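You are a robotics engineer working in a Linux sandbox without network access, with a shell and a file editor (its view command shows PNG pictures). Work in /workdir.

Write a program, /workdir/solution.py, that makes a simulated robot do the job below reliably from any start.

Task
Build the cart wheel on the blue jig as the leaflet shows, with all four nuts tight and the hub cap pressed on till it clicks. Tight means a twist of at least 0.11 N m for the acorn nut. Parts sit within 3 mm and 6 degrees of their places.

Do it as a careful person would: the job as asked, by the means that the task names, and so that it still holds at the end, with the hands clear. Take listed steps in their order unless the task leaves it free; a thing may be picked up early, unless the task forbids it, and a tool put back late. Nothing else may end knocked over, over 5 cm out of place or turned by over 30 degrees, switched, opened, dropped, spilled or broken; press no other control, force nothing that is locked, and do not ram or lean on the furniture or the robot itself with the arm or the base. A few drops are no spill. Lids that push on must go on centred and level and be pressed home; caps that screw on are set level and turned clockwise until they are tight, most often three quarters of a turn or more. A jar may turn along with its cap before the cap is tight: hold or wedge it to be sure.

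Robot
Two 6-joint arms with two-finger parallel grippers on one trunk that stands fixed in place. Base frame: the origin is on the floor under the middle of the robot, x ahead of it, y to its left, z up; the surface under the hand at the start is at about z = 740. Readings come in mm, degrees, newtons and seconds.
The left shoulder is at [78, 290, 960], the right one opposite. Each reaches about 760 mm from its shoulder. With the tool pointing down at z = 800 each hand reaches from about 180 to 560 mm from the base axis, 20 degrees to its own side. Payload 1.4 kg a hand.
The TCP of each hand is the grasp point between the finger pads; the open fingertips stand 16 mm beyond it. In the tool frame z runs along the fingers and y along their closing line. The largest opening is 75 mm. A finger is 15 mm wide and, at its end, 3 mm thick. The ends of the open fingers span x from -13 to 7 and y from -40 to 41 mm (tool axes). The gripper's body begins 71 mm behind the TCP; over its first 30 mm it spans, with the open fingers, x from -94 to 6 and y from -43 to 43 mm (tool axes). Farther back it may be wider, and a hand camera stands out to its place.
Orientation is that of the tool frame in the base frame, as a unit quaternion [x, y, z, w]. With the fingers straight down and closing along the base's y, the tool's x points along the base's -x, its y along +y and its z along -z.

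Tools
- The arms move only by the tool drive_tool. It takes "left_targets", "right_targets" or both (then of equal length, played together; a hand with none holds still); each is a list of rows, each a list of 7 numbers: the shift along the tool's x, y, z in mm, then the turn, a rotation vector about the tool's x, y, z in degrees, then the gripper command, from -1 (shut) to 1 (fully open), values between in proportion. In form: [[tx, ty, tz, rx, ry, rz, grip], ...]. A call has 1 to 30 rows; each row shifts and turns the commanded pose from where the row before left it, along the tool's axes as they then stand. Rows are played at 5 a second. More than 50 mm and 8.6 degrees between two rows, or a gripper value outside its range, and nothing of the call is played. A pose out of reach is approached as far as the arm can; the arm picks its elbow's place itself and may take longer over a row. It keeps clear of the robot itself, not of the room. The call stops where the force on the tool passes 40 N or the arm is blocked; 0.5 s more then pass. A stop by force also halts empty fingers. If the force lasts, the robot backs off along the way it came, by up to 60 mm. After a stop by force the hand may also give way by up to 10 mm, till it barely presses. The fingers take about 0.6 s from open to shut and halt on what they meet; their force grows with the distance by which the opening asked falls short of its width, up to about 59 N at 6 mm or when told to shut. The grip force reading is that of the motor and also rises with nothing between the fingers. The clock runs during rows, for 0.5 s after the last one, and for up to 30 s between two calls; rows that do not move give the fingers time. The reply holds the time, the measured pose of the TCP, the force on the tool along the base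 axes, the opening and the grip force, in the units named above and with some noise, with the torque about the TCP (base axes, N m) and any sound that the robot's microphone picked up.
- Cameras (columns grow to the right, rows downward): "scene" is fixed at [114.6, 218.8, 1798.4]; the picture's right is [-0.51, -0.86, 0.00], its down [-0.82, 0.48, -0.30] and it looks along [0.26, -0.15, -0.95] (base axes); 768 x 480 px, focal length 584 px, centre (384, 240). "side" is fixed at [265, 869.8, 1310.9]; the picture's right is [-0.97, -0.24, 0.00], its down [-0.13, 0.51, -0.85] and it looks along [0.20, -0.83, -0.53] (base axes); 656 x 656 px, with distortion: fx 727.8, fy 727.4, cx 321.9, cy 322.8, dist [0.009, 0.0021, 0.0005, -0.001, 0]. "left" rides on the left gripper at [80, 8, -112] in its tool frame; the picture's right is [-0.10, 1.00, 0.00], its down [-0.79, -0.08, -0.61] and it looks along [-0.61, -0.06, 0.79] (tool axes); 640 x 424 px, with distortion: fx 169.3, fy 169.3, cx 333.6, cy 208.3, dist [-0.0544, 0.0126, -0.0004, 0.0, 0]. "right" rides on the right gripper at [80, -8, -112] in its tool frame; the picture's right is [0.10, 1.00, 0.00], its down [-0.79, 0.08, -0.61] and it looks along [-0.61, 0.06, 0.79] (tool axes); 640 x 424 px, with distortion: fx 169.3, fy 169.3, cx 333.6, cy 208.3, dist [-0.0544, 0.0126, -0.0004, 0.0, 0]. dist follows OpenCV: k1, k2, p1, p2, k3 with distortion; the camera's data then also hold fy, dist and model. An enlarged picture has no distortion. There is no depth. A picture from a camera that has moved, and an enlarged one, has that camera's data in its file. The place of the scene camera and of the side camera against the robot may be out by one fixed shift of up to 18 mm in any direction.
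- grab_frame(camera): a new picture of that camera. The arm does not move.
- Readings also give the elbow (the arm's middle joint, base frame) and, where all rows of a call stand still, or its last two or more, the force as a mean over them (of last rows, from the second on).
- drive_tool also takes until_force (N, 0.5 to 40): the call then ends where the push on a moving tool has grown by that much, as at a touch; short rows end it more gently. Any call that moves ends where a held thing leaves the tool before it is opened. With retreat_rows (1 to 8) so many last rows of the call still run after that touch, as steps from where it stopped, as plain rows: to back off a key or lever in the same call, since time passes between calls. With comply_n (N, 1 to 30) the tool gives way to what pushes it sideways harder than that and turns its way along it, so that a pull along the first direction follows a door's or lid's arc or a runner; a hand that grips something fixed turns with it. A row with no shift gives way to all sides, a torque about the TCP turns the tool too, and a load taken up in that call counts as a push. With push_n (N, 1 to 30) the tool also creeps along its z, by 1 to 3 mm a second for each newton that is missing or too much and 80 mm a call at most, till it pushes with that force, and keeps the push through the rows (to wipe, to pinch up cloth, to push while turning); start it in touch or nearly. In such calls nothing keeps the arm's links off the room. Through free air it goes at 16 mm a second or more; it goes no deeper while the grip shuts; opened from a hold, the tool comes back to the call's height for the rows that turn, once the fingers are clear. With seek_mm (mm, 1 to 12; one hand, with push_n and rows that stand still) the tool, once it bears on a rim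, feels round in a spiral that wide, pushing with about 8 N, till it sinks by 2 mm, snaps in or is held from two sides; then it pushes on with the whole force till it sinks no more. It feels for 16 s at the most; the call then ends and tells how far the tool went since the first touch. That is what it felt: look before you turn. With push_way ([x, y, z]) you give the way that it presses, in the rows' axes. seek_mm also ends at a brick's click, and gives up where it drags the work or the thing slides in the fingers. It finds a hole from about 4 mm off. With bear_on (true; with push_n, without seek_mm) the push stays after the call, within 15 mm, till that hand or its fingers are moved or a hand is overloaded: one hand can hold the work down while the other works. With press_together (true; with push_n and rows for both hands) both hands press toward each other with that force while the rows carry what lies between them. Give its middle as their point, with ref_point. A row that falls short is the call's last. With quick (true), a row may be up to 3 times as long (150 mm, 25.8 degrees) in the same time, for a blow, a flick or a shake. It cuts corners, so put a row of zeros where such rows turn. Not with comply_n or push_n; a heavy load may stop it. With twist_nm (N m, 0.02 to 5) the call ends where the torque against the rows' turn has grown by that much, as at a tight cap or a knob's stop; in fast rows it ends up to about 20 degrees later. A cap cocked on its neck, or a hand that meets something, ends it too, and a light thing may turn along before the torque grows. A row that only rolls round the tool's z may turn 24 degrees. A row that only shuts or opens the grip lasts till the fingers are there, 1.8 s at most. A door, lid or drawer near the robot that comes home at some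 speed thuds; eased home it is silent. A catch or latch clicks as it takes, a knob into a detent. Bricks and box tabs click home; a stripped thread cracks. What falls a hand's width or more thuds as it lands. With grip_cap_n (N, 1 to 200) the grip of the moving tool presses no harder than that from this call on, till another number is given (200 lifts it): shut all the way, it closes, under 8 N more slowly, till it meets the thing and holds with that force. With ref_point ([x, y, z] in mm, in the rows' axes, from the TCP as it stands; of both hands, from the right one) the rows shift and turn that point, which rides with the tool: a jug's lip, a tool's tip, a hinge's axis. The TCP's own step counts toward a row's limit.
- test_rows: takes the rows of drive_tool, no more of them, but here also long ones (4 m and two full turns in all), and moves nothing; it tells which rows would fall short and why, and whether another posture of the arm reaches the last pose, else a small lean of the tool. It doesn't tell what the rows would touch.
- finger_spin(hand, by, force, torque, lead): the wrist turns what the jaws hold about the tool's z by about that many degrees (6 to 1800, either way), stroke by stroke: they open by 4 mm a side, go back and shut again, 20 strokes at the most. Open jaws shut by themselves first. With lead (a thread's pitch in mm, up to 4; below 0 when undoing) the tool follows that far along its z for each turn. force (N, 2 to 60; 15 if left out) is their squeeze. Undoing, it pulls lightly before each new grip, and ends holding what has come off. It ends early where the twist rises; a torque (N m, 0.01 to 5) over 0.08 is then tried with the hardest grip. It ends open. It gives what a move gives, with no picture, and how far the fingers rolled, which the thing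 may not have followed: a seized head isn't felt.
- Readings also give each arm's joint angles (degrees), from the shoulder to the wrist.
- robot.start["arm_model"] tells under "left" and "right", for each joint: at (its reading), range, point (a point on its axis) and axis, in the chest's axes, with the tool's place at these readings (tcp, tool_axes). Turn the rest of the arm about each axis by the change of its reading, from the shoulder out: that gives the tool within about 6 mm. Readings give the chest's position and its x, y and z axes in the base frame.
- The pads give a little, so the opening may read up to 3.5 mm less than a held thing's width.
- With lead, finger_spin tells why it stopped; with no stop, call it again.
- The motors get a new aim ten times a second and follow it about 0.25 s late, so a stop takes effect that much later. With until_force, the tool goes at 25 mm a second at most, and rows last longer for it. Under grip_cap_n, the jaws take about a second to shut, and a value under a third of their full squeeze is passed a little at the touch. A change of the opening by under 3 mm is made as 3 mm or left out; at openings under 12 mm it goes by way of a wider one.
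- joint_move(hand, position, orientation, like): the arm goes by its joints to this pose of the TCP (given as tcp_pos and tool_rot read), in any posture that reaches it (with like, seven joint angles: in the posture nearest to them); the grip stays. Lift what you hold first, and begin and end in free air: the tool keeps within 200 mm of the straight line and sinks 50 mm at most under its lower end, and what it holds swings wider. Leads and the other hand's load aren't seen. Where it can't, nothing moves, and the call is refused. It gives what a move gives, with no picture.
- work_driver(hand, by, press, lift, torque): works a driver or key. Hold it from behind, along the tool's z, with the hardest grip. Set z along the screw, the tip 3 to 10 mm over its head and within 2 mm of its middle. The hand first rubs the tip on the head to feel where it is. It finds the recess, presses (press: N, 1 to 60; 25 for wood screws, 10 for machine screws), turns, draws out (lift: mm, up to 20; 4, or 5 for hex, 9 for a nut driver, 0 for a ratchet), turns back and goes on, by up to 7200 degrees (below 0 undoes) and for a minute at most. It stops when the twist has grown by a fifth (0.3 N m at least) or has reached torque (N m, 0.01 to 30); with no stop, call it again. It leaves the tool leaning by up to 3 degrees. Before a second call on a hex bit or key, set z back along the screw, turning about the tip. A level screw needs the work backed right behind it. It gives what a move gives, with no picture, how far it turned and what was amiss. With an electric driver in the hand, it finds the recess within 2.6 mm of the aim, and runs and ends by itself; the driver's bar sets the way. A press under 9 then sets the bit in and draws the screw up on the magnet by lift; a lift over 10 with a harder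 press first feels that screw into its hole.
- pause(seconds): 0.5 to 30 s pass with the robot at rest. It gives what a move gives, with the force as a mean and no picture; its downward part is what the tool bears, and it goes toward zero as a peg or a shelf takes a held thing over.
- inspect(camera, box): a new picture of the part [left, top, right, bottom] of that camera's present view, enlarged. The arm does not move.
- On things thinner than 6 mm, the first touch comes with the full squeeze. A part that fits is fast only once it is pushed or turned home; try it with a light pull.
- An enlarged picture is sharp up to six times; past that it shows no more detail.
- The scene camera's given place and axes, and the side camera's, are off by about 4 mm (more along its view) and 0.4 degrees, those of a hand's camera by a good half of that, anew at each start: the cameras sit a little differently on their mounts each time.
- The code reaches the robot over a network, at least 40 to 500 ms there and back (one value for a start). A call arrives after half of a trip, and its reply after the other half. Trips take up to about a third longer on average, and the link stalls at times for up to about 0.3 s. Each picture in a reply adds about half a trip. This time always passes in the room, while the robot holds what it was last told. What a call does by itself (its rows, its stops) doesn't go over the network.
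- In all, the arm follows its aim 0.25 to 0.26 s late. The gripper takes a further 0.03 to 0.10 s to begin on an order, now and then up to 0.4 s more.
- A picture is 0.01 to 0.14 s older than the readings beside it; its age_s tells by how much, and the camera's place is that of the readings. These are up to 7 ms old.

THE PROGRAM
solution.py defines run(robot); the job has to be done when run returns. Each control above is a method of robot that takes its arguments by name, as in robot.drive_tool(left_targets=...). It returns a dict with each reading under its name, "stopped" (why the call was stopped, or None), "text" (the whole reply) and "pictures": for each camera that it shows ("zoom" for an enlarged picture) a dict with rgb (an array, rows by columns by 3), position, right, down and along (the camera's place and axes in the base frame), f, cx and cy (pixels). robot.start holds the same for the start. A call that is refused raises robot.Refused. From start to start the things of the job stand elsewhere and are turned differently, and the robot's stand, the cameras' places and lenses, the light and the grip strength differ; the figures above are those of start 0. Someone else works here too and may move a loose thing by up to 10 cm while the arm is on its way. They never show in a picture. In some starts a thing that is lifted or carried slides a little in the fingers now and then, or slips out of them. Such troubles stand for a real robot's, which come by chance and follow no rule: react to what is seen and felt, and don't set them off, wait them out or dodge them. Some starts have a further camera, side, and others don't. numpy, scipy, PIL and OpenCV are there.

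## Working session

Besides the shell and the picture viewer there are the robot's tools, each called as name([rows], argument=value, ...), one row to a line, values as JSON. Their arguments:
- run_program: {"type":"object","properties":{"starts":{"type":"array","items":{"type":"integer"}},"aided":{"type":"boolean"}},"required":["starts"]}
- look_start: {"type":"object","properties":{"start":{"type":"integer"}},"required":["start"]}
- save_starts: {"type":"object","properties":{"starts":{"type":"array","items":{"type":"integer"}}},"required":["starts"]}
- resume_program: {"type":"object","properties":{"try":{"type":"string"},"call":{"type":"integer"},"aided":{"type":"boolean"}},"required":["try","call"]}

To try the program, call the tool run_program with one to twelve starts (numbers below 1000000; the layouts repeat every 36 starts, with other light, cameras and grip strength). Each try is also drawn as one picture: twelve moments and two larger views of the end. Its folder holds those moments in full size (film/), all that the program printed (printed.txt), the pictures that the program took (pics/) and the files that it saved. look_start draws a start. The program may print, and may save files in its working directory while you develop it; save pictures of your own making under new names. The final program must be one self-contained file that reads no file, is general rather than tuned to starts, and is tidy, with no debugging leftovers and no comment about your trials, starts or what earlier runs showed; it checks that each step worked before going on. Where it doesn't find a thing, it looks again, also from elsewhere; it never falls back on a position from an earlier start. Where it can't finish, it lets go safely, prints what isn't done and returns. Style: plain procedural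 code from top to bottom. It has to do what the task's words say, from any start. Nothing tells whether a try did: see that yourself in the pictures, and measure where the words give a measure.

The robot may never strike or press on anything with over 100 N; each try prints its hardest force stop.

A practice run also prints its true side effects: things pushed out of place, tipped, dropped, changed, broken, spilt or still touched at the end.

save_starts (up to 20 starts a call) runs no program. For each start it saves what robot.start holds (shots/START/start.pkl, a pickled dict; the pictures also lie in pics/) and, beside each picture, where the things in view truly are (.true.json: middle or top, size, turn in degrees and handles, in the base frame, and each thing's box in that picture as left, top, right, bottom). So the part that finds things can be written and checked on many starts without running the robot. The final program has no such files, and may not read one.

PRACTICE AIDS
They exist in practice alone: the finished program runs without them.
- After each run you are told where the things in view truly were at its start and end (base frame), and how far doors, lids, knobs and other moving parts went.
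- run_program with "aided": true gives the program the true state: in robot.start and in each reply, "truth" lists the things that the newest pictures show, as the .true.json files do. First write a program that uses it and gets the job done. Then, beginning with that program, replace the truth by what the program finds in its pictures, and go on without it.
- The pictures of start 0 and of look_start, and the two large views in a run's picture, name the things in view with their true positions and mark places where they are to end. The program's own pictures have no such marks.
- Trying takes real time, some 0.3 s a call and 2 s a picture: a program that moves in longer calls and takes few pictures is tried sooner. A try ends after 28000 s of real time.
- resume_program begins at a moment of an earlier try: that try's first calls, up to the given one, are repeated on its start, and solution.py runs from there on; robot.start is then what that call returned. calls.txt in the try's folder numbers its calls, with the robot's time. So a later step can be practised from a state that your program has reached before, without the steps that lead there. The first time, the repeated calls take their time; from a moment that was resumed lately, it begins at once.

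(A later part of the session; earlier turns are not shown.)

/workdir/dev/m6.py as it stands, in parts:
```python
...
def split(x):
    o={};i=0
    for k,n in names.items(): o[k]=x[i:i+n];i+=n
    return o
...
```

```bash
cd /workdir; cat final.sh; wc -l src/p*.py; awk 'length>120 && !/  #D$/' src/p*.py | head; diff <(cat /tmp/src_068/p*.py) <(cat src/p*.py) | head -150
```

```text
#!/bin/bash
cd /workdir; cat src/p[0-9]*.py | grep -v '  #D$' > solution.py; python -m py_compile solution.py && grep -n "dbg\|DEV" solution.py; wc -l solution.py
    94 src/p1_geom.py
   304 src/p2_arm.py
   263 src/p3_vision.py
   171 src/p4_shapes.py
   177 src/p5_setup.py
   456 src/p6_survey.py
   466 src/p7_pick.py
   661 src/p8_place.py
  2592 total
1034c1034,1035
< WIDE = [90, 0, 550, 305]     # the part of a hand camera's picture that shows the table
---
> WIDE = [90, 0, 550, 305]    # the part of a hand camera's picture that shows the table
> FARTHEST = 670              # how far ahead a wide part can be taken
1364c1365
<     if by_colour(views, part, leanings(48, 16, 30), shifts) < 0.15:
---
>     if by_colour(views, part, leanings(48, 16, 30), shifts[near[0] + shifts[:, 0] < FARTHEST]) < 0.15:
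1596c1597,1598
<     ways = list(itertools.product(SIDE, range(0 if kind in SLANTS else 12, 55, 6), (1, -1) if aside else (0,)))
---
>     tilts = range(0 if kind in SLANTS else 12, 55, 6)
>     ways = list(itertools.product(thing.get('hands', SIDE), tilts, (1, -1) if aside else (0,)))
1785c1787
<     close_on(hand, kind, target)
---
>     close_on(hand, kind, shift(z=5 * ('propped' in part)) @ target)
1787c1789
<     if not holds(hand, kind) or norm(miss_of(hand, before, CORNER)[:3]) > 8:
---
>     if not holds(hand, kind) or norm(miss_of(hand, before, CORNER)[:3]) > (15 if kind in SLANTS else 8):
1793c1795
<     part['home'] = inv(arm['patch']) @ part['pose']
---
>     part.setdefault('home', inv(arm['patch']) @ part['pose'])
1950a1953,1954
> # the hardest push for parts that drop into place by themselves
> HARDEST = {'washer': 5, 'tyre': 8, 'white rim half': 8}
2138c2142
<     while push < (5 if part['kind'] == 'washer' else 34) and on_guide(part) and offset(part, seat)[2] > height + 0.8:
---
>     while push < HARDEST.get(part['kind'], 34) and on_guide(part) and offset(part, seat)[2] > height + 0.8:
2469,2473c2473,2488
< def check_washer(stud):
<     """Looks whether the washer still lies on that stud, and builds it in again if it is found anywhere else."""
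<     seat = seat_of('washer', stud)
<     washers = [thing for thing in world['built'] if thing['kind'] == 'washer']
<     washer = min(washers, key=lambda thing: norm(offset(thing, seat)[:2]))
---
> def set_aside(part):
>     """Lays a loose part on the table, and looks where it has ended."""
>     try:
>         if take(part):
>             put_back(part)
>     except Slip:
>         open_hand(part)
>     forget(part)
>     search(upright(part['kind']), part['pose'][:3, 3])
> 
> 
> def check_built(kind, stud):
>     """Looks whether the bolt or washer is still at that stud, and builds it in again if it is found anywhere else."""
>     seat = seat_of(kind, stud)
>     parts = [thing for thing in world['built'] if thing['kind'] == kind]
>     part = min(parts, key=lambda thing: norm(offset(thing, seat)[:2]))
2478,2480c2493,2495
<         return washer['match'] > 0.6 and seated(washer)
<     seen = sight_surely(washer, 8, in_place) and in_place(washer)
<     dbg('WASHER', seen, offset(washer, seat), washer['match'], washer['count'])  #D
---
>         return part['match'] > 0.6 and seated(part)
>     seen = sight_surely(part, 8, in_place) and in_place(part)
>     dbg('CHECKED', kind, seen, offset(part, seat), part['match'], part['count'])  #D
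2482,2488c2497,2514
<         forget(washer)
<         search('washer', seat[:3, 3])
<         if 'washer' not in missing():
<             return build_in('washer', stud)
<         print('A washer is not to be seen.')
<         world['built'].append(washer)
<     count_in(washer)
---
>         forget(part)
>         search(kind, seat[:3, 3])
>         if kind not in missing():
>             return build_in(kind, stud)
>         print(f'A {kind} is not to be seen.')
>         world['built'].append(part)
>     count_in(part)
> 
> 
> def check_bolts(dropped):
>     """Makes sure of the bolts after the red half has dropped. If that lies on the jig, it is first laid back."""
>     for _ in range(3):
>         part = next_part(dropped['kind'], (0, 0))
>         if 'propped' in part:
>             part.update(hands=[dropped['hand']], home=pose(rz(yaw_of(part['pose'])), dropped['home'][:3, 3]))
>             set_aside(part)
>     for stud in STUDS:
>         check_built('bolt', stud)
2496c2522
<             check_washer(stud)
---
>             check_built('washer', stud)
2500a2527,2528
>             if kind == 'red rim half' and 'home' in part:
>                 check_bolts(part)
2524,2531c2552
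<         washer = shut_in[0]
<         try:
<             if take(washer):
<                 put_back(washer)
<         except Slip:
<             open_hand(washer)
<         forget(washer)
<         search('washer', washer['pose'][:3, 3])
---
>         set_aside(shut_in[0])
```

```bash
cd /workdir; cp -r src /tmp/src_069; ./final.sh; python -m pyflakes solution.py 2>/dev/null | head; ls -d */ | head -20; D=$(ls -d */059_start* */069_start* 2>/dev/null); for d in $D; do echo $d $(stat -c %y $(ls -tr $d/pics/* | head -1) | cut -c12-19) $(stat -c %y $d/calls.txt | cut -c12-19) $(wc -l < $d/calls.txt); done; nproc; df -h /workdir | tail -1
```

```text
2545 solution.py
__pycache__/
dev/
pics/
runs/
shots/
src/
start0/
v/
runs/059_start20 00:00:00 1690
runs/059_start21 00:00:00 1537
runs/059_start22 00:00:00 1625
runs/059_start23 00:00:00 1544
runs/059_start24 00:00:00 1685
runs/059_start25 00:00:00 1449
runs/059_start26 00:00:00 1607
runs/059_start27 00:00:00 1460
runs/059_start28 00:00:00 1404
runs/059_start29 00:00:00 1574
runs/059_start30 00:00:00 1477
runs/059_start31 00:00:00 1481
runs/069_start144 00:00:00 00:00:00 500
runs/069_start145 00:00:00 00:00:00 597
runs/069_start146 00:00:00 00:00:00 458
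runs/069_start148 00:00:00 00:00:00 452
runs/069_start149 00:00:00 00:00:00 536
runs/069_start150 00:00:00 00:00:00 400
runs/069_start151 00:00:00 00:00:00 601
runs/069_start152 00:00:00 00:00:00 523
2
/dev/vda        252G   12G   70G  15% /ls: cannot access 'runs/059_start20/pics/*': No such file or directory
stat: missing operand
Try 'stat --help' for more information.
ls: cannot access 'runs/059_start21/pics/*': No such file or directory
stat: missing operand
Try 'stat --help' for more information.
ls: cannot access 'runs/059_start22/pics/*': No such file or directory
stat: missing operand
Try 'stat --help' for more information.
ls: cannot access 'runs/059_start23/pics/*': No such file or directory
stat: missing operand
Try 'stat --help' for more information.
ls: cannot access 'runs/059_start24/pics/*': No such file or directory
stat: missing operand
Try 'stat --help' for more information.
ls: cannot access 'runs/059_start25/pics/*': No such file or directory
stat: missing operand
Try 'stat --help' for more information.
ls: cannot access 'runs/059_start26/pics/*': No such file or directory
stat: missing operand
Try 'stat --help' for more information.
ls: cannot access 'runs/059_start27/pics/*': No such file or directory
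stat: missing operand
Try 'stat --help' for more information.
ls: cannot access 'runs/059_start28/pics/*': No such file or directory
stat: missing operand
Try 'stat --help' for more information.
ls: cannot access 'runs/059_start29/pics/*': No such file or directory
stat: missing operand
Try 'stat --help' for more information.
ls: cannot access 'runs/059_start30/pics/*': No such file or directory
stat: missing operand
Try 'stat --help' for more information.
ls: cannot access 'runs/059_start31/pics/*': No such file or directory
stat: missing operand
Try 'stat --help' for more information.
```

```bash
cd /workdir; cat src/p8_place.py | grep -v '  #D$' | sed -n 380,640p
```

```text
            unseen, height = unseen + start - flat, height - (start - flat) * PITCH / 360
            nut['pose'] = seat @ pose(rz(flat - 30 - yaw_of(seat)), (0, 0, max(height, 0)))
        relax(hand, NUT_OPENING)
        done = was and resisted and height < 1
        astride = astride and norm(miss_of(hand, holding(flat), CORNER)[:2]) < 6
        if done or not astride:
            move(hand, shift(z=30) @ hand_pose(hand), pace=8)
        if done:
            return
    raise Trouble('a nut does not get tight')


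def carry(part):
    """Holds a part that has been taken over its seat, the other hand watching."""
    kind, hand = part['kind'], part['holder']
    watch(OTHER[hand])
    part['seat'] = turned_seat(part, part['seat'])
    travel(hand, over(part, part['seat'], max(SEATS[kind].entry + 18, PIN_TOP + 12 - SEATS[kind].height)))
    if not sight_surely(part, 8, lambda _: True):
        raise Trouble(f'the {kind} is not to be seen in the fingers')
    if joint_room(hand, over(part, part['seat'], SEATS[kind].entry)) < -3:
        raise Trouble(f'the {kind} lies askew in the fingers')


def held_flat(part):
    """Whether the hand leans so far that its camera would lose a washer behind the wheel's rim."""
    return part['kind'] == 'washer' and abs(hand_pose(part['holder'])[2, 2]) < np.cos(45 * RAD)


def bring(part):
    """Brings a part onto its guide and down it; False if it has ended somewhere else."""
    try:
        if 'grip' in part:
            grip_again(part)
        elif not take(part):
            return False
        elif part['kind'] in FALLEN or held_flat(part):
            put_back(part)
            return False
        else:
            carry(part)
        (start_nut if part['kind'] == 'nut' else set_in)(part)
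        return let_go(part, 0.4)
    except Slip as slip:
        print(slip)
        return let_go(part, 0.6)
    except Trouble as trouble:
        if not part['holder']:
            raise
        print(trouble)
        put_back(part)
        return False


def resting_near(views, kind, middle, spots):
    """The part of that kind that best fits the views, if it rested on one of the spots round the middle."""
    trials = []
    for yaw in range(0, KINDS[kind].symmetry or 1, 20):
        thing = thing_of(kind, pose(rz(yaw), middle))
        step_by, score = best_shift(views, [thing], spots - middle, assembly())
        trials.append((score, step_by @ thing['pose']))
    thing['pose'] = max(trials, key=lambda trial: trial[0])[1]
    locate(views, thing, 2, assembly(), 10, 2)
    return {**thing, 'pose': stood(thing, middle[2])}


def parts_on_faces(views, kind):
    """The parts of that kind which the views show resting on a level face of what is built, best first."""
    built, jig, trials = [thing['kind'] for thing in [world['jig'], *world['built']]], world['jig']['pose'], []
    for height, inner, outer in (face for owner, cover, face in FACES if owner in built and cover not in built):
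        spots = level_grid(outer, 1.5)
        off_studs = norm(spots[:, None, :2] - STUDS, axis=2).min(1) > 10
        spots = spots[off_studs & (inner < norm(spots, axis=1)) & (norm(spots, axis=1) < outer)]
        spots = apply(jig, spots + [0, 0, height])
        for middle in apply(jig, corners(8, inner + outer, height)):
            near = spots[norm(spots - middle, axis=1) < outer / 2]
            trials += [resting_near(views, name, middle, near) for name in SHAPES if upright(name) == kind]
    return sorted((thing for thing in trials if thing['match'] > 0.7 and thing['count'] > 25),
                  key=lambda thing: -thing['match'])


def yellow_on_wheel(view):
    """Places on the wheel where the view shows a washer's colour but no washer is known, best first."""
    share, cells = in_brass(view)['brass'], level_grid(50 * CELL, CELL).reshape(101, 101, 3)
    spots = apply(world['jig']['pose'], cells + [0, 0, 53])
    score = cv2.GaussianBlur(sample(share, pixels(view, apply(inv(eye_of(view)), spots))), (0, 0), 4)
    peaks = (score > 0.05) & (score == cv2.dilate(score, np.ones((13, 13)))) & (norm(cells, axis=-1) < 100)
    return spots[peaks][np.argsort(-score[peaks])[:3]]


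def find_on_wheel(kind):
    """Looks for a small part that has fallen onto what is built: for a washer by its colour, else by its edges."""
    hub = apply(world['jig']['pose'], (0, 0, 45))
    for place in WATCHES:
        if kind not in missing():
            return
        for hand in SIDE:
            watch(hand, place)
        views = against_built([view for view in (look(hand, hub, 280) for hand in SIDE) if view], assembly(), hub, 8)
        if kind == 'washer':
            for spot in [spot for view in views for spot in yellow_on_wheel(view)]:
                if kind in missing() and is_new(spot):
                    washer = stray_washer('left' if spot[1] > hub[1] else 'right', spot)
                    if washer['match'] > 0.55:
                        note(washer)
        elif views:
            for thing in parts_on_faces(views, kind):
                note(thing)


def search(kind, near):
    """Looks for a missing part on the table and on the wheel, beginning near a place.

    After a mishap at the rail, the other washers may have dropped off its ridge, and are looked for too.
    """
    if kind == 'washer' and by_rail(near):
        world['loose'] = [thing for thing in world['loose'] if not on_ridge(thing)]
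    if KINDS[kind].outer > 50:
        find_leaning(kind, near)
    elif norm(near[:2] - world['jig']['pose'][:2, 3]) < 100:
        find_on_wheel(kind)
    survey(near, kind)


def seat_of(kind, stud):
    return world['jig']['pose'] @ pose(rz(30 if kind == 'bolt' else 0), (*stud, SEATS[kind].height))


def next_part(kind, stud):
    """A loose part of that kind, with its seat: one that lies on the wheel, or else the nearest."""
    for searches_left in (3, 2, 1, 0):
        parts = [thing for thing in world['loose'] if upright(thing['kind']) == kind]
        if parts:
            part = min(parts, key=lambda thing: (thing['pose'][2, 3] < TABLE + 30, thing['pose'][0, 3]))
            part['seat'] = seat_of(kind, stud)
            return part
        if searches_left:
            search(kind, world['jig']['pose'][:3, 3])
    raise Trouble(f'no {kind} was found that a hand can take')


def set_aside(part):
    """Lays a loose part on the table, and looks where it has ended."""
    try:
        if take(part):
            put_back(part)
    except Slip:
        open_hand(part)
    forget(part)
    search(upright(part['kind']), part['pose'][:3, 3])


def check_built(kind, stud):
    """Looks whether the bolt or washer is still at that stud, and builds it in again if it is found anywhere else."""
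    seat = seat_of(kind, stud)
    parts = [thing for thing in world['built'] if thing['kind'] == kind]
    part = min(parts, key=lambda thing: norm(offset(thing, seat)[:2]))
    for hand in SIDE:
        watch(hand)

    def in_place(_):
        return part['match'] > 0.6 and seated(part)
    seen = sight_surely(part, 8, in_place) and in_place(part)
    if not seen:
        forget(part)
        search(kind, seat[:3, 3])
        if kind not in missing():
            return build_in(kind, stud)
        print(f'A {kind} is not to be seen.')
        world['built'].append(part)
    count_in(part)


def check_bolts(dropped):
    """Makes sure of the bolts after the red half has dropped. If that lies on the jig, it is first laid back."""
    for _ in range(3):
        part = next_part(dropped['kind'], (0, 0))
        if 'propped' in part:
            part.update(hands=[dropped['hand']], home=pose(rz(yaw_of(part['pose'])), dropped['home'][:3, 3]))
            set_aside(part)
    for stud in STUDS:
        check_built('bolt', stud)


def build_in(kind, stud):
    """Builds one part in, and does again what has not worked."""
    part, world['heard'] = None, []
    for _ in range(14):
        if kind == 'nut' and not part:
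            check_built('washer', stud)
        part = part or next_part(kind, stud)
        if not bring(part):
            forget(part)
            search(kind, part['pose'][:3, 3])
            if kind == 'red rim half' and 'home' in part:
                check_bolts(part)
            part = None
            continue
        if kind in PRESSES:
            press_home(part)
        if part.get('started'):
            tighten(part)
        if seated(part):
            count_in(part)
            return
    raise Trouble(f'the {kind} does not get onto its seat')


def fetch_washers():
    """Lays those washers on the open table which the wheel, once built, would put out of reach."""
    wheel = [thing_of(kind, seat_of(kind, (0, 0))) for kind in ('tyre', 'white rim half', 'upper bearing')]
    for _ in range(10):
        washers = known_washers()
        for washer in washers:
            washer['seat'] = seat_of('washer', STUDS[0])
        shut_in = [washer for washer in washers
                   if washer['kind'] in FALLEN or best_grasp(washer, wheel)[0] < best_grasp(washer, [])[0] - 3]
        if not shut_in:
            return
        set_aside(shut_in[0])


# ---------------------------------------------------------------- the job

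MIDST = [(0, 0)]
LEAFLET = [(kind, stud) for kind, studs in (
    ('bolt', STUDS), ('lower bearing', MIDST), ('spacer', MIDST), ('red rim half', MIDST), ('upper bearing', MIDST),
    ('tyre', MIDST), ('white rim half', MIDST), ('washer', STUDS), ('nut', STUDS), ('seal', MIDST), ('cap', MIDST),
) for stud in studs]


def clear_away():
    """Sets down what is still held, and takes both hands out of the way."""
    for hand, arm in arms.items():
        if arm['held']:
            put_back(arm['held'])
        elif arm['width'] < 45 and hand_pose(hand)[2, 3] < TABLE + 100:
            relax(hand, arm['width'] + 8)
    for hand in SIDE:
        park(hand)


def run(robot):
    steps = list(LEAFLET)
    wake(robot)
    try:
        get_ready()
        survey()
        find_rail()
        fetch_washers()
        while steps:
            build_in(*steps[0])
            steps.pop(0)
    except (Trouble, robot.Refused) as trouble:
        print(f'Stopped: {trouble}.')
    try:
        clear_away()
    except (Trouble, robot.Refused) as trouble:
        print(f'The hands are not clear: {trouble}.')
    print('Not done: ' + ', '.join(kind for kind, _ in steps) if steps else 'The wheel is built.')
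```

run_program(starts=[156,157,158,159])

```text
start 156: the program ran to its end; ended at 2863 s after 1638 calls; force stops 0; side effects: none; picture: runs/070_start156/film.png
truly, at the start (base frame, mm): red rim half middle [390.0, -202.0, 766.0], turned -93.0 degrees; white rim half middle [592.0, -140.0, 748.0], turned -91.0 degrees; ribbed cart tire middle [418.0, 265.0, 761.0], turned -88.0 degrees; flanged bearing middle [356.0, 441.0, 746.0], turned -73.0 degrees; flanged bearing middle [526.0, 412.0, 746.0], turned 1.0 degrees; brass spacer middle [498.0, 465.0, 754.0], turned -84.0 degrees; orange dust seal middle [344.0, -377.0, 744.0], turned -66.0 degrees; rim bolt middle [443.0, 132.0, 751.0], turned -80.0 degrees; yellow zinc washer middle [570.0, 328.0, 758.0], turned -86.0 degrees; rim bolt middle [333.0, 106.0, 751.0], turned -95.0 degrees; yellow zinc washer middle [573.0, 286.0, 758.0], turned -86.0 degrees; rim bolt middle [405.0, -71.0, 751.0], turned -77.0 degrees; yellow zinc washer middle [576.0, 244.0, 758.0], turned -86.0 degrees; rim bolt middle [349.0, 16.0, 751.0], turned -87.0 degrees; yellow zinc washer middle [579.0, 202.0, 758.0], turned -86.0 degrees; acorn nut middle [452.0, -320.0, 751.0], turned -15.0 degrees
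truly, at the end (base frame, mm): red rim half middle [510.0, 25.0, 778.0], turned -89.0 degrees; white rim half middle [511.0, 25.0, 793.0], turned -89.0 degrees; ribbed cart tire middle [511.0, 26.0, 776.0], turned -68.0 degrees; flanged bearing middle [510.0, 25.0, 760.0], turned -150.0 degrees; flanged bearing middle [510.0, 25.0, 801.0], turned -53.0 degrees; brass spacer middle [510.0, 25.0, 780.0], turned -137.0 degrees; orange dust seal middle [509.0, 25.0, 812.0], turned -9.0 degrees; rim bolt middle [482.0, 53.0, 788.0], turned -98.0 degrees; yellow zinc washer middle [539.0, -4.0, 789.0], turned -168.0 degrees; rim bolt middle [538.0, -3.0, 788.0], turned -97.0 degrees; yellow zinc washer middle [538.0, 53.0, 789.0], turned -26.0 degrees; rim bolt middle [482.0, -3.0, 788.0], turned -98.0 degrees; yellow zinc washer middle [481.0, -3.0, 789.0], turned -44.0 degrees; rim bolt middle [538.0, 53.0, 788.0], turned -93.0 degrees; yellow zinc washer middle [481.0, 53.0, 789.0], turned -65.0 degrees; acorn nut middle [538.0, -3.0, 802.0], turned 100.0 degrees
The wheel is built.

start 157: the program ran to its end; ended at 2536 s after 1464 calls; force stops 0; side effects: none; picture: runs/070_start157/film.png
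truly, at the start (base frame, mm): red rim half middle [406.0, -217.0, 766.0], turned -90.0 degrees; white rim half middle [589.0, -148.0, 748.0], turned -69.0 degrees; ribbed cart tire middle [456.0, 272.0, 761.0], turned -81.0 degrees; flanged bearing middle [376.0, 445.0, 746.0], turned -65.0 degrees; flanged bearing middle [452.0, 458.0, 746.0], turned -5.0 degrees; brass spacer middle [515.0, 428.0, 754.0], turned -62.0 degrees; orange dust seal middle [342.0, -324.0, 744.0], turned -92.0 degrees; rim bolt middle [338.0, 89.0, 751.0], turned -121.0 degrees; yellow zinc washer middle [629.0, 195.0, 758.0], turned -81.0 degrees; rim bolt middle [374.0, 124.0, 751.0], turned -89.0 degrees; yellow zinc washer middle [636.0, 154.0, 758.0], turned -81.0 degrees; rim bolt middle [373.0, -34.0, 751.0], turned -82.0 degrees; yellow zinc washer middle [642.0, 112.0, 758.0], turned -81.0 degrees; rim bolt middle [399.0, 19.0, 751.0], turned -59.0 degrees; yellow zinc washer middle [649.0, 71.0, 758.0], turned -81.0 degrees; acorn nut middle [462.0, -313.0, 751.0], turned -14.0 degrees
truly, at the end (base frame, mm): red rim half middle [510.0, 25.0, 778.0], turned -91.0 degrees; white rim half middle [511.0, 25.0, 793.0], turned 1.0 degrees; ribbed cart tire middle [510.0, 25.0, 776.0], turned -142.0 degrees; flanged bearing middle [510.0, 25.0, 760.0], turned -136.0 degrees; flanged bearing middle [510.0, 25.0, 802.0], turned -59.0 degrees; brass spacer middle [510.0, 25.0, 780.0], turned -112.0 degrees; orange dust seal middle [510.0, 25.0, 812.0], turned -53.0 degrees; rim bolt middle [538.0, -3.0, 788.0], turned -157.0 degrees; yellow zinc washer middle [538.0, 52.0, 789.0], turned -40.0 degrees; rim bolt middle [482.0, -3.0, 788.0], turned -98.0 degrees; yellow zinc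 washer middle [482.0, -4.0, 789.0], turned -33.0 degrees; rim bolt middle [538.0, 53.0, 788.0], turned -36.0 degrees; yellow zinc washer middle [481.0, 53.0, 789.0], turned -51.0 degrees; rim bolt middle [482.0, 54.0, 788.0], turned -33.0 degrees; yellow zinc washer middle [538.0, -4.0, 789.0], turned -27.0 degrees; acorn nut middle [482.0, -3.0, 802.0], turned 86.0 degrees
The wheel is built.

start 158: the program ran to its end; ended at 3121 s after 1604 calls; force stops 0; side effects: none; picture: runs/070_start158/film.png
truly, at the start (base frame, mm): 
truly, at the end (base frame, mm): red rim half middle [510.0, 75.0, 778.0], turned -90.0 degrees; white rim half middle [511.0, 75.0, 793.0], turned -91.0 degrees; ribbed cart tire middle [510.0, 75.0, 776.0], turned -92.0 degrees; flanged bearing middle [510.0, 75.0, 760.0], turned -164.0 degrees; flanged bearing middle [510.0, 75.0, 801.0], turned -67.0 degrees; brass spacer middle [510.0, 75.0, 780.0], turned -144.0 degrees; orange dust seal middle [510.0, 75.0, 812.0], turned -67.0 degrees; rim bolt middle [482.0, 47.0, 788.0], turned -97.0 degrees; yellow zinc washer middle [481.0, 103.0, 789.0], turned 171.0 degrees; rim bolt middle [482.0, 103.0, 788.0], turned -97.0 degrees; yellow zinc washer middle [482.0, 47.0, 789.0], turned -137.0 degrees; rim bolt middle [538.0, 103.0, 788.0], turned -92.0 degrees; yellow zinc washer middle [538.0, 103.0, 789.0], turned -128.0 degrees; rim bolt middle [538.0, 47.0, 788.0], turned -91.0 degrees; yellow zinc washer middle [537.0, 46.0, 789.0], turned -30.0 degrees; acorn nut middle [538.0, 47.0, 802.0], turned 123.0 degrees
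the seal has slipped out of the fingers
The wheel is built.

start 159: the program ran to its end; ended at 2811 s after 1507 calls; force stops 0; side effects: none; picture: runs/070_start159/film.png
truly, at the start (base frame, mm): red rim half middle [408.0, -181.0, 766.0], turned -70.0 degrees; white rim half middle [661.0, -196.0, 748.0], turned -93.0 degrees; ribbed cart tire middle [466.0, 255.0, 761.0], turned -95.0 degrees; flanged bearing middle [373.0, 459.0, 746.0], turned -114.0 degrees; flanged bearing middle [427.0, 455.0, 746.0], turned 0.0 degrees; brass spacer middle [543.0, 421.0, 754.0], turned -116.0 degrees; orange dust seal middle [338.0, -341.0, 744.0], turned -83.0 degrees; rim bolt middle [415.0, -16.0, 751.0], turned -53.0 degrees; yellow zinc washer middle [623.0, 275.0, 758.0], turned -90.0 degrees; rim bolt middle [322.0, -43.0, 751.0], turned -63.0 degrees; yellow zinc washer middle [623.0, 233.0, 758.0], turned -90.0 degrees; rim bolt middle [358.0, -22.0, 751.0], turned -112.0 degrees; yellow zinc washer middle [623.0, 191.0, 758.0], turned -90.0 degrees; rim bolt middle [384.0, 36.0, 751.0], turned -85.0 degrees; yellow zinc washer middle [623.0, 149.0, 758.0], turned -90.0 degrees; acorn nut middle [450.0, -334.0, 751.0], turned 6.0 degrees
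truly, at the end (base frame, mm): red rim half middle [510.0, 25.0, 778.0], turned -1.0 degrees; white rim half middle [510.0, 25.0, 793.0], turned -89.0 degrees; ribbed cart tire middle [510.0, 26.0, 776.0], turned -90.0 degrees; flanged bearing middle [510.0, 25.0, 760.0], turned 172.0 degrees; flanged bearing middle [510.0, 25.0, 801.0], turned -56.0 degrees; brass spacer middle [510.0, 25.0, 780.0], turned -158.0 degrees; orange dust seal middle [510.0, 25.0, 812.0], turned -38.0 degrees; rim bolt middle [482.0, 53.0, 788.0], turned -98.0 degrees; yellow zinc washer middle [538.0, 53.0, 789.0], turned -46.0 degrees; rim bolt middle [538.0, -3.0, 788.0], turned -97.0 degrees; yellow zinc washer middle [481.0, 53.0, 789.0], turned -58.0 degrees; rim bolt middle [538.0, 53.0, 788.0], turned -97.0 degrees; yellow zinc washer middle [482.0, -3.0, 789.0], turned -64.0 degrees; rim bolt middle [482.0, -4.0, 788.0], turned -91.0 degrees; yellow zinc washer middle [538.0, -4.0, 789.0], turned -30.0 degrees; acorn nut middle [482.0, -4.0, 802.0], turned 150.0 degrees
The wheel is built.
```

```bash
cd /workdir; cp solution.py /tmp/solution_070.py; ls runs/070_start156 runs/070_start156/film; ls runs/070_start156/pics | tail -6; python - <<'E'
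from PIL import Image
import glob
for s in (156,157,158,159):
    f=sorted(glob.glob(f'runs/070_start{s}/film/*.png')); print(s,[ (x.split('/')[-1],Image.open(x).size) for x in f[-3:]])
E
```

```text
runs/070_start156:
calls.txt
film
film.png
pics
printed.txt
solution.py

runs/070_start156/film:
00_0s.png
01_74s.png
02_126s.png
03_282s.png
04_445s.png
05_767s.png
06_948s.png
07_1299s.png
08_1602s.png
09_2195s.png
10_2567s.png
11_2863s.png
969_zoom.json
969_zoom.png
986_zoom.json
986_zoom.png
987_zoom.json
987_zoom.png
156 [('09_2195s.png', (640, 400)), ('10_2567s.png', (640, 400)), ('11_2863s.png', (640, 400))]
157 [('09_1805s.png', (640, 400)), ('10_2341s.png', (640, 400)), ('11_2536s.png', (640, 400))]
158 [('09_2432s.png', (640, 400)), ('10_2699s.png', (640, 400)), ('11_3121s.png', (640, 400))]
159 [('09_2141s.png', (640, 400)), ('10_2499s.png', (640, 400)), ('11_2811s.png', (640, 400))]
```

View /workdir/runs/070_start158/film.png

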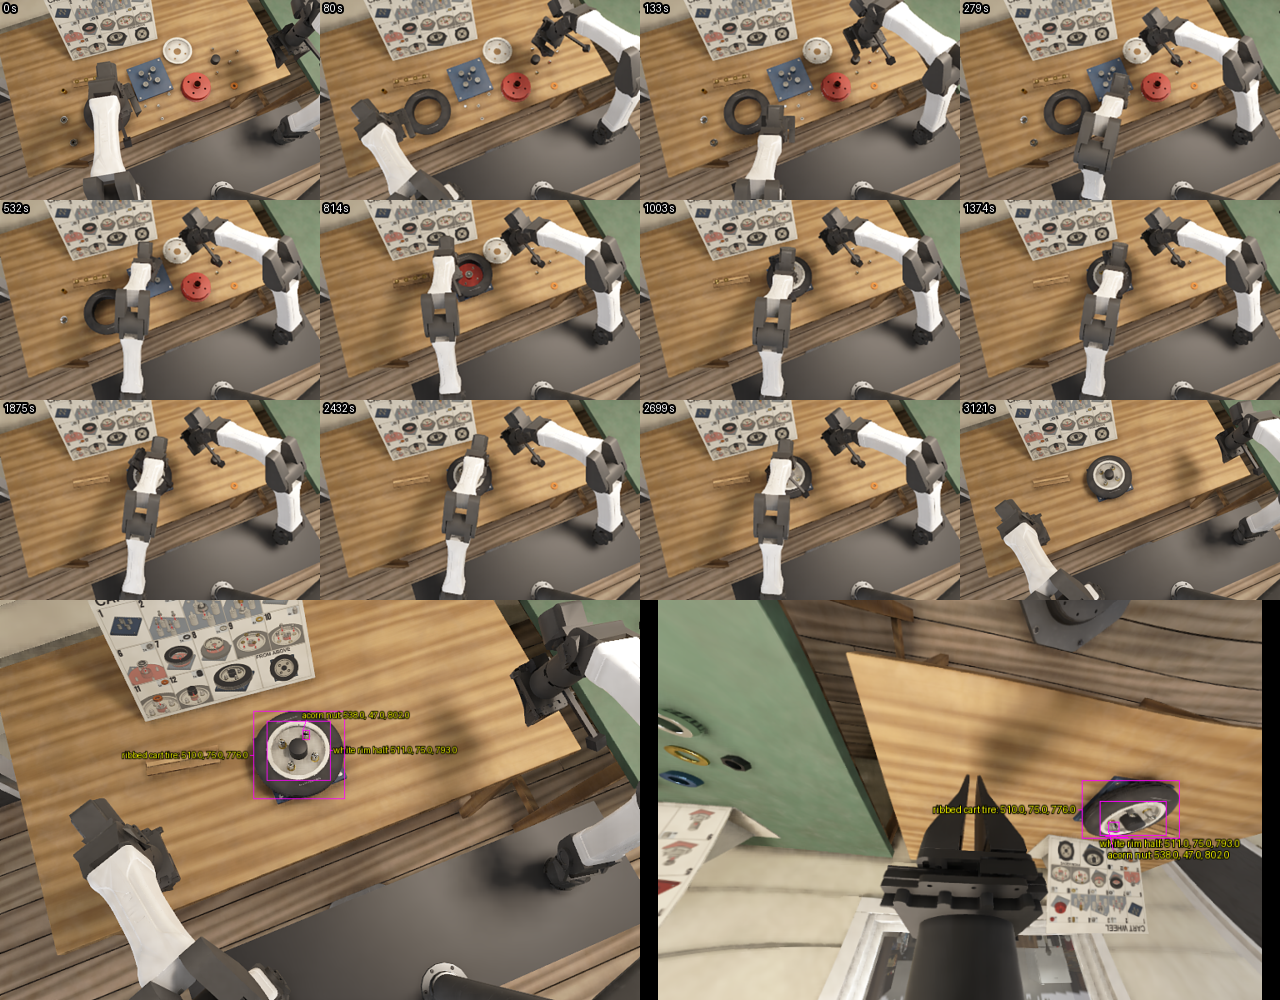

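run_program(starts=[160,161,162,163,164,165])

```text
start 160: the program ran to its end; ended at 3132 s after 1733 calls; force stops 0; side effects: none; picture: runs/071_start160/film.png
truly, at the start (base frame, mm): red rim half middle [408.0, -216.0, 766.0], turned -108.0 degrees; white rim half middle [620.0, -119.0, 748.0], turned -106.0 degrees; ribbed cart tire middle [449.0, 262.0, 761.0], turned -94.0 degrees; flanged bearing middle [332.0, 450.0, 746.0], turned -99.0 degrees; flanged bearing middle [438.0, 472.0, 746.0], turned -13.0 degrees; brass spacer middle [494.0, 415.0, 754.0], turned -50.0 degrees; orange dust seal middle [347.0, -388.0, 744.0], turned -75.0 degrees; rim bolt middle [393.0, 16.0, 751.0], turned -54.0 degrees; yellow zinc washer middle [702.0, 174.0, 758.0], turned -98.0 degrees; rim bolt middle [414.0, -19.0, 751.0], turned -68.0 degrees; yellow zinc washer middle [695.0, 132.0, 758.0], turned -98.0 degrees; rim bolt middle [404.0, 79.0, 751.0], turned -79.0 degrees; yellow zinc washer middle [689.0, 91.0, 758.0], turned -98.0 degrees; rim bolt middle [380.0, -74.0, 751.0], turned -94.0 degrees; yellow zinc washer middle [683.0, 49.0, 758.0], turned -98.0 degrees; acorn nut middle [550.0, -276.0, 751.0], turned -37.0 degrees
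truly, at the end (base frame, mm): red rim half middle [510.0, 25.0, 778.0], turned -92.0 degrees; white rim half middle [511.0, 25.0, 793.0], turned -89.0 degrees; ribbed cart tire middle [511.0, 26.0, 776.0], turned -100.0 degrees; flanged bearing middle [510.0, 25.0, 760.0], turned -178.0 degrees; flanged bearing middle [510.0, 25.0, 801.0], turned -76.0 degrees; brass spacer middle [510.0, 25.0, 780.0], turned -103.0 degrees; orange dust seal middle [510.0, 25.0, 811.0], turned -24.0 degrees; rim bolt middle [538.0, 53.0, 788.0], turned -37.0 degrees; yellow zinc washer middle [482.0, 54.0, 789.0], turned -61.0 degrees; rim bolt middle [482.0, 53.0, 788.0], turned -97.0 degrees; yellow zinc washer middle [482.0, -3.0, 789.0], turned -1.0 degrees; rim bolt middle [482.0, -3.0, 788.0], turned -98.0 degrees; yellow zinc washer middle [538.0, 53.0, 789.0], turned -46.0 degrees; rim bolt middle [538.0, -3.0, 788.0], turned -93.0 degrees; yellow zinc washer middle [539.0, -4.0, 789.0], turned -136.0 degrees; acorn nut middle [482.0, 53.0, 802.0], turned 53.0 degrees
the washer has slipped out of the fingers
the nut has slipped out of the fingers
The wheel is built.

start 161: the program ran to its end; ended at 2498 s after 1443 calls; force stops 0; side effects: none; picture: runs/071_start161/film.png
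truly, at the start (base frame, mm): red rim half middle [403.0, -188.0, 766.0], turned -86.0 degrees; white rim half middle [610.0, -152.0, 748.0], turned -87.0 degrees; ribbed cart tire middle [427.0, 274.0, 761.0], turned -96.0 degrees; flanged bearing middle [344.0, 435.0, 746.0], turned -85.0 degrees; flanged bearing middle [500.0, 475.0, 746.0], turned -29.0 degrees; brass spacer middle [594.0, 329.0, 754.0], turned -77.0 degrees; orange dust seal middle [429.0, -313.0, 744.0], turned -64.0 degrees; rim bolt middle [334.0, 88.0, 751.0], turned -92.0 degrees; yellow zinc washer middle [594.0, 273.0, 758.0], turned -96.0 degrees; rim bolt middle [399.0, -6.0, 751.0], turned -79.0 degrees; yellow zinc washer middle [590.0, 232.0, 758.0], turned -96.0 degrees; rim bolt middle [410.0, -47.0, 751.0], turned -118.0 degrees; yellow zinc washer middle [585.0, 190.0, 758.0], turned -96.0 degrees; rim bolt middle [323.0, 23.0, 751.0], turned -117.0 degrees; yellow zinc washer middle [581.0, 148.0, 758.0], turned -96.0 degrees; acorn nut middle [374.0, -302.0, 751.0], turned 1.0 degrees
truly, at the end (base frame, mm): red rim half middle [510.0, 25.0, 778.0], turned -90.0 degrees; white rim half middle [510.0, 25.0, 793.0], turned -89.0 degrees; ribbed cart tire middle [510.0, 25.0, 776.0], turned -106.0 degrees; flanged bearing middle [510.0, 25.0, 760.0], turned -157.0 degrees; flanged bearing middle [510.0, 25.0, 801.0], turned -90.0 degrees; brass spacer middle [510.0, 25.0, 780.0], turned -117.0 degrees; orange dust seal middle [510.0, 25.0, 811.0], turned -26.0 degrees; rim bolt middle [538.0, 53.0, 788.0], turned -90.0 degrees; yellow zinc washer middle [482.0, 53.0, 789.0], turned 166.0 degrees; rim bolt middle [482.0, -3.0, 788.0], turned -98.0 degrees; yellow zinc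 washer middle [482.0, -4.0, 789.0], turned -167.0 degrees; rim bolt middle [482.0, 53.0, 788.0], turned -98.0 degrees; yellow zinc washer middle [538.0, 53.0, 789.0], turned -36.0 degrees; rim bolt middle [538.0, -3.0, 788.0], turned -97.0 degrees; yellow zinc washer middle [538.0, -4.0, 789.0], turned -66.0 degrees; acorn nut middle [538.0, -3.0, 802.0], turned 65.0 degrees
The wheel is built.

start 162: the program ran to its end; ended at 2204 s after 1457 calls; force stops 0; side effects: none; picture: runs/071_start162/film.png
truly, at the start (base frame, mm): red rim half middle [387.0, -181.0, 766.0], turned -85.0 degrees; white rim half middle [560.0, -208.0, 748.0], turned -92.0 degrees; ribbed cart tire middle [439.0, 262.0, 761.0], turned -80.0 degrees; flanged bearing middle [382.0, 445.0, 746.0], turned -64.0 degrees; flanged bearing middle [469.0, 426.0, 746.0], turned 23.0 degrees; brass spacer middle [559.0, 432.0, 754.0], turned -91.0 degrees; orange dust seal middle [382.0, -387.0, 744.0], turned -111.0 degrees; rim bolt middle [395.0, 41.0, 751.0], turned -115.0 degrees; yellow zinc washer middle [604.0, 291.0, 758.0], turned -77.0 degrees; rim bolt middle [325.0, 30.0, 751.0], turned -70.0 degrees; yellow zinc washer middle [614.0, 250.0, 758.0], turned -77.0 degrees; rim bolt middle [328.0, -41.0, 751.0], turned -71.0 degrees; yellow zinc washer middle [623.0, 209.0, 758.0], turned -77.0 degrees; rim bolt middle [357.0, -79.0, 751.0], turned -74.0 degrees; yellow zinc washer middle [633.0, 168.0, 758.0], turned -77.0 degrees; acorn nut middle [525.0, -364.0, 751.0], turned 6.0 degrees
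truly, at the end (base frame, mm): red rim half middle [510.0, 25.0, 778.0], turned -91.0 degrees; white rim half middle [510.0, 25.0, 793.0], turned -89.0 degrees; ribbed cart tire middle [510.0, 26.0, 776.0], turned -141.0 degrees; flanged bearing middle [510.0, 25.0, 760.0], turned -130.0 degrees; flanged bearing middle [510.0, 25.0, 801.0], turned -29.0 degrees; brass spacer middle [510.0, 25.0, 780.0], turned -130.0 degrees; orange dust seal middle [511.0, 25.0, 811.0], turned -66.0 degrees; rim bolt middle [482.0, 53.0, 788.0], turned -98.0 degrees; yellow zinc washer middle [538.0, -4.0, 789.0], turned -21.0 degrees; rim bolt middle [482.0, -3.0, 788.0], turned -98.0 degrees; yellow zinc washer middle [538.0, 53.0, 789.0], turned -33.0 degrees; rim bolt middle [538.0, -3.0, 788.0], turned -97.0 degrees; yellow zinc washer middle [481.0, -3.0, 789.0], turned -63.0 degrees; rim bolt middle [539.0, 53.0, 788.0], turned -90.0 degrees; yellow zinc washer middle [482.0, 53.0, 789.0], turned -58.0 degrees; acorn nut middle [482.0, 53.0, 802.0], turned 111.0 degrees
The wheel is built.

start 163: the program ran to its end; ended at 2465 s after 1515 calls; force stops 0; side effects: none; picture: runs/071_start163/film.png
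truly, at the start (base frame, mm): 
truly, at the end (base frame, mm): red rim half middle [510.0, 75.0, 778.0], turned -91.0 degrees; white rim half middle [510.0, 75.0, 793.0], turned -91.0 degrees; ribbed cart tire middle [510.0, 74.0, 776.0], turned -112.0 degrees; flanged bearing middle [510.0, 75.0, 760.0], turned -149.0 degrees; flanged bearing middle [510.0, 75.0, 801.0], turned -64.0 degrees; brass spacer middle [510.0, 75.0, 780.0], turned -97.0 degrees; orange dust seal middle [510.0, 75.0, 811.0], turned -35.0 degrees; rim bolt middle [482.0, 103.0, 788.0], turned -98.0 degrees; yellow zinc washer middle [538.0, 47.0, 789.0], turned -69.0 degrees; rim bolt middle [538.0, 47.0, 788.0], turned -97.0 degrees; yellow zinc washer middle [538.0, 103.0, 789.0], turned -49.0 degrees; rim bolt middle [482.0, 47.0, 788.0], turned -38.0 degrees; yellow zinc washer middle [481.0, 47.0, 789.0], turned -115.0 degrees; rim bolt middle [538.0, 103.0, 788.0], turned -31.0 degrees; yellow zinc washer middle [482.0, 103.0, 789.0], turned -53.0 degrees; acorn nut middle [538.0, 47.0, 802.0], turned 9.0 degrees
The wheel is built.

start 164: the program ran to its end; ended at 2363 s after 1560 calls; force stops 0; side effects: none; picture: runs/071_start164/film.png
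truly, at the start (base frame, mm): red rim half middle [383.0, -204.0, 766.0], turned -86.0 degrees; white rim half middle [586.0, -218.0, 748.0], turned -86.0 degrees; ribbed cart tire middle [450.0, 279.0, 761.0], turned -88.0 degrees; flanged bearing middle [357.0, 463.0, 746.0], turned -104.0 degrees; flanged bearing middle [433.0, 423.0, 746.0], turned -18.0 degrees; brass spacer middle [613.0, 386.0, 754.0], turned -58.0 degrees; orange dust seal middle [387.0, -400.0, 744.0], turned -109.0 degrees; rim bolt middle [403.0, -12.0, 751.0], turned -106.0 degrees; yellow zinc washer middle [653.0, 254.0, 758.0], turned -110.0 degrees; rim bolt middle [389.0, 65.0, 751.0], turned -109.0 degrees; yellow zinc washer middle [639.0, 214.0, 758.0], turned -110.0 degrees; rim bolt middle [346.0, 74.0, 751.0], turned -72.0 degrees; yellow zinc washer middle [625.0, 175.0, 758.0], turned -110.0 degrees; rim bolt middle [436.0, -69.0, 751.0], turned -73.0 degrees; yellow zinc washer middle [611.0, 135.0, 758.0], turned -110.0 degrees; acorn nut middle [452.0, -315.0, 751.0], turned 25.0 degrees
truly, at the end (base frame, mm): red rim half middle [510.0, 25.0, 778.0], turned -90.0 degrees; white rim half middle [510.0, 25.0, 793.0], turned -89.0 degrees; ribbed cart tire middle [510.0, 25.0, 776.0], turned -114.0 degrees; flanged bearing middle [510.0, 25.0, 760.0], turned 179.0 degrees; flanged bearing middle [510.0, 25.0, 801.0], turned -54.0 degrees; brass spacer middle [510.0, 25.0, 780.0], turned -94.0 degrees; orange dust seal middle [510.0, 25.0, 811.0], turned -54.0 degrees; rim bolt middle [482.0, -3.0, 788.0], turned -98.0 degrees; yellow zinc washer middle [482.0, 53.0, 789.0], turned 172.0 degrees; rim bolt middle [538.0, 53.0, 788.0], turned -94.0 degrees; yellow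 zinc washer middle [481.0, -4.0, 789.0], turned 155.0 degrees; rim bolt middle [538.0, -3.0, 788.0], turned -97.0 degrees; yellow zinc washer middle [538.0, 53.0, 789.0], turned -1.0 degrees; rim bolt middle [482.0, 53.0, 788.0], turned -97.0 degrees; yellow zinc washer middle [538.0, -4.0, 789.0], turned -73.0 degrees; acorn nut middle [538.0, 53.0, 802.0], turned 120.0 degrees
The wheel is built.

start 165: the program ran to its end; ended at 2264 s after 1354 calls; force stops 2, the hardest at 40 N; side effects: none; picture: runs/071_start165/film.png
truly, at the start (base frame, mm): red rim half middle [430.0, -199.0, 766.0], turned -91.0 degrees; white rim half middle [609.0, -184.0, 748.0], turned -74.0 degrees; ribbed cart tire middle [450.0, 285.0, 761.0], turned -90.0 degrees; flanged bearing middle [384.0, 438.0, 746.0], turned -80.0 degrees; flanged bearing middle [507.0, 447.0, 746.0], turned 25.0 degrees; brass spacer middle [561.0, 438.0, 754.0], turned -85.0 degrees; orange dust seal middle [437.0, -390.0, 744.0], turned -82.0 degrees; rim bolt middle [393.0, 7.0, 751.0], turned -78.0 degrees; yellow zinc washer middle [622.0, 323.0, 758.0], turned -80.0 degrees; rim bolt middle [343.0, 128.0, 751.0], turned -57.0 degrees; yellow zinc washer middle [630.0, 282.0, 758.0], turned -80.0 degrees; rim bolt middle [364.0, 61.0, 751.0], turned -70.0 degrees; yellow zinc washer middle [637.0, 240.0, 758.0], turned -80.0 degrees; rim bolt middle [348.0, -16.0, 751.0], turned -58.0 degrees; yellow zinc washer middle [645.0, 199.0, 758.0], turned -80.0 degrees; acorn nut middle [381.0, -304.0, 751.0], turned 0.0 degrees
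truly, at the end (base frame, mm): red rim half middle [510.0, 25.0, 778.0], turned -90.0 degrees; white rim half middle [510.0, 25.0, 793.0], turned -90.0 degrees; ribbed cart tire middle [509.0, 26.0, 776.0], turned -104.0 degrees; flanged bearing middle [510.0, 25.0, 760.0], turned -152.0 degrees; flanged bearing middle [510.0, 25.0, 801.0], turned -28.0 degrees; brass spacer middle [510.0, 25.0, 780.0], turned -134.0 degrees; orange dust seal middle [437.0, -390.0, 744.0], turned -82.0 degrees; rim bolt middle [481.0, 53.0, 788.0], turned -90.0 degrees; yellow zinc washer middle [538.0, -3.0, 789.0], turned 129.0 degrees; rim bolt middle [481.0, -3.0, 788.0], turned -90.0 degrees; yellow zinc washer middle [542.0, 65.0, 790.0], turned -5.0 degrees; rim bolt middle [538.0, 53.0, 788.0], turned -30.0 degrees; yellow zinc washer middle [537.0, 53.0, 791.0], turned -20.0 degrees; rim bolt middle [538.0, -3.0, 788.0], turned -30.0 degrees; yellow zinc washer middle [482.0, -4.0, 789.0], turned -58.0 degrees; acorn nut middle [381.0, -304.0, 751.0], turned 0.0 degrees
the fingers have missed the washer
Stopped: no washer was found that a hand can take.
Not done: washer, nut, nut, nut, nut, seal, cap
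```

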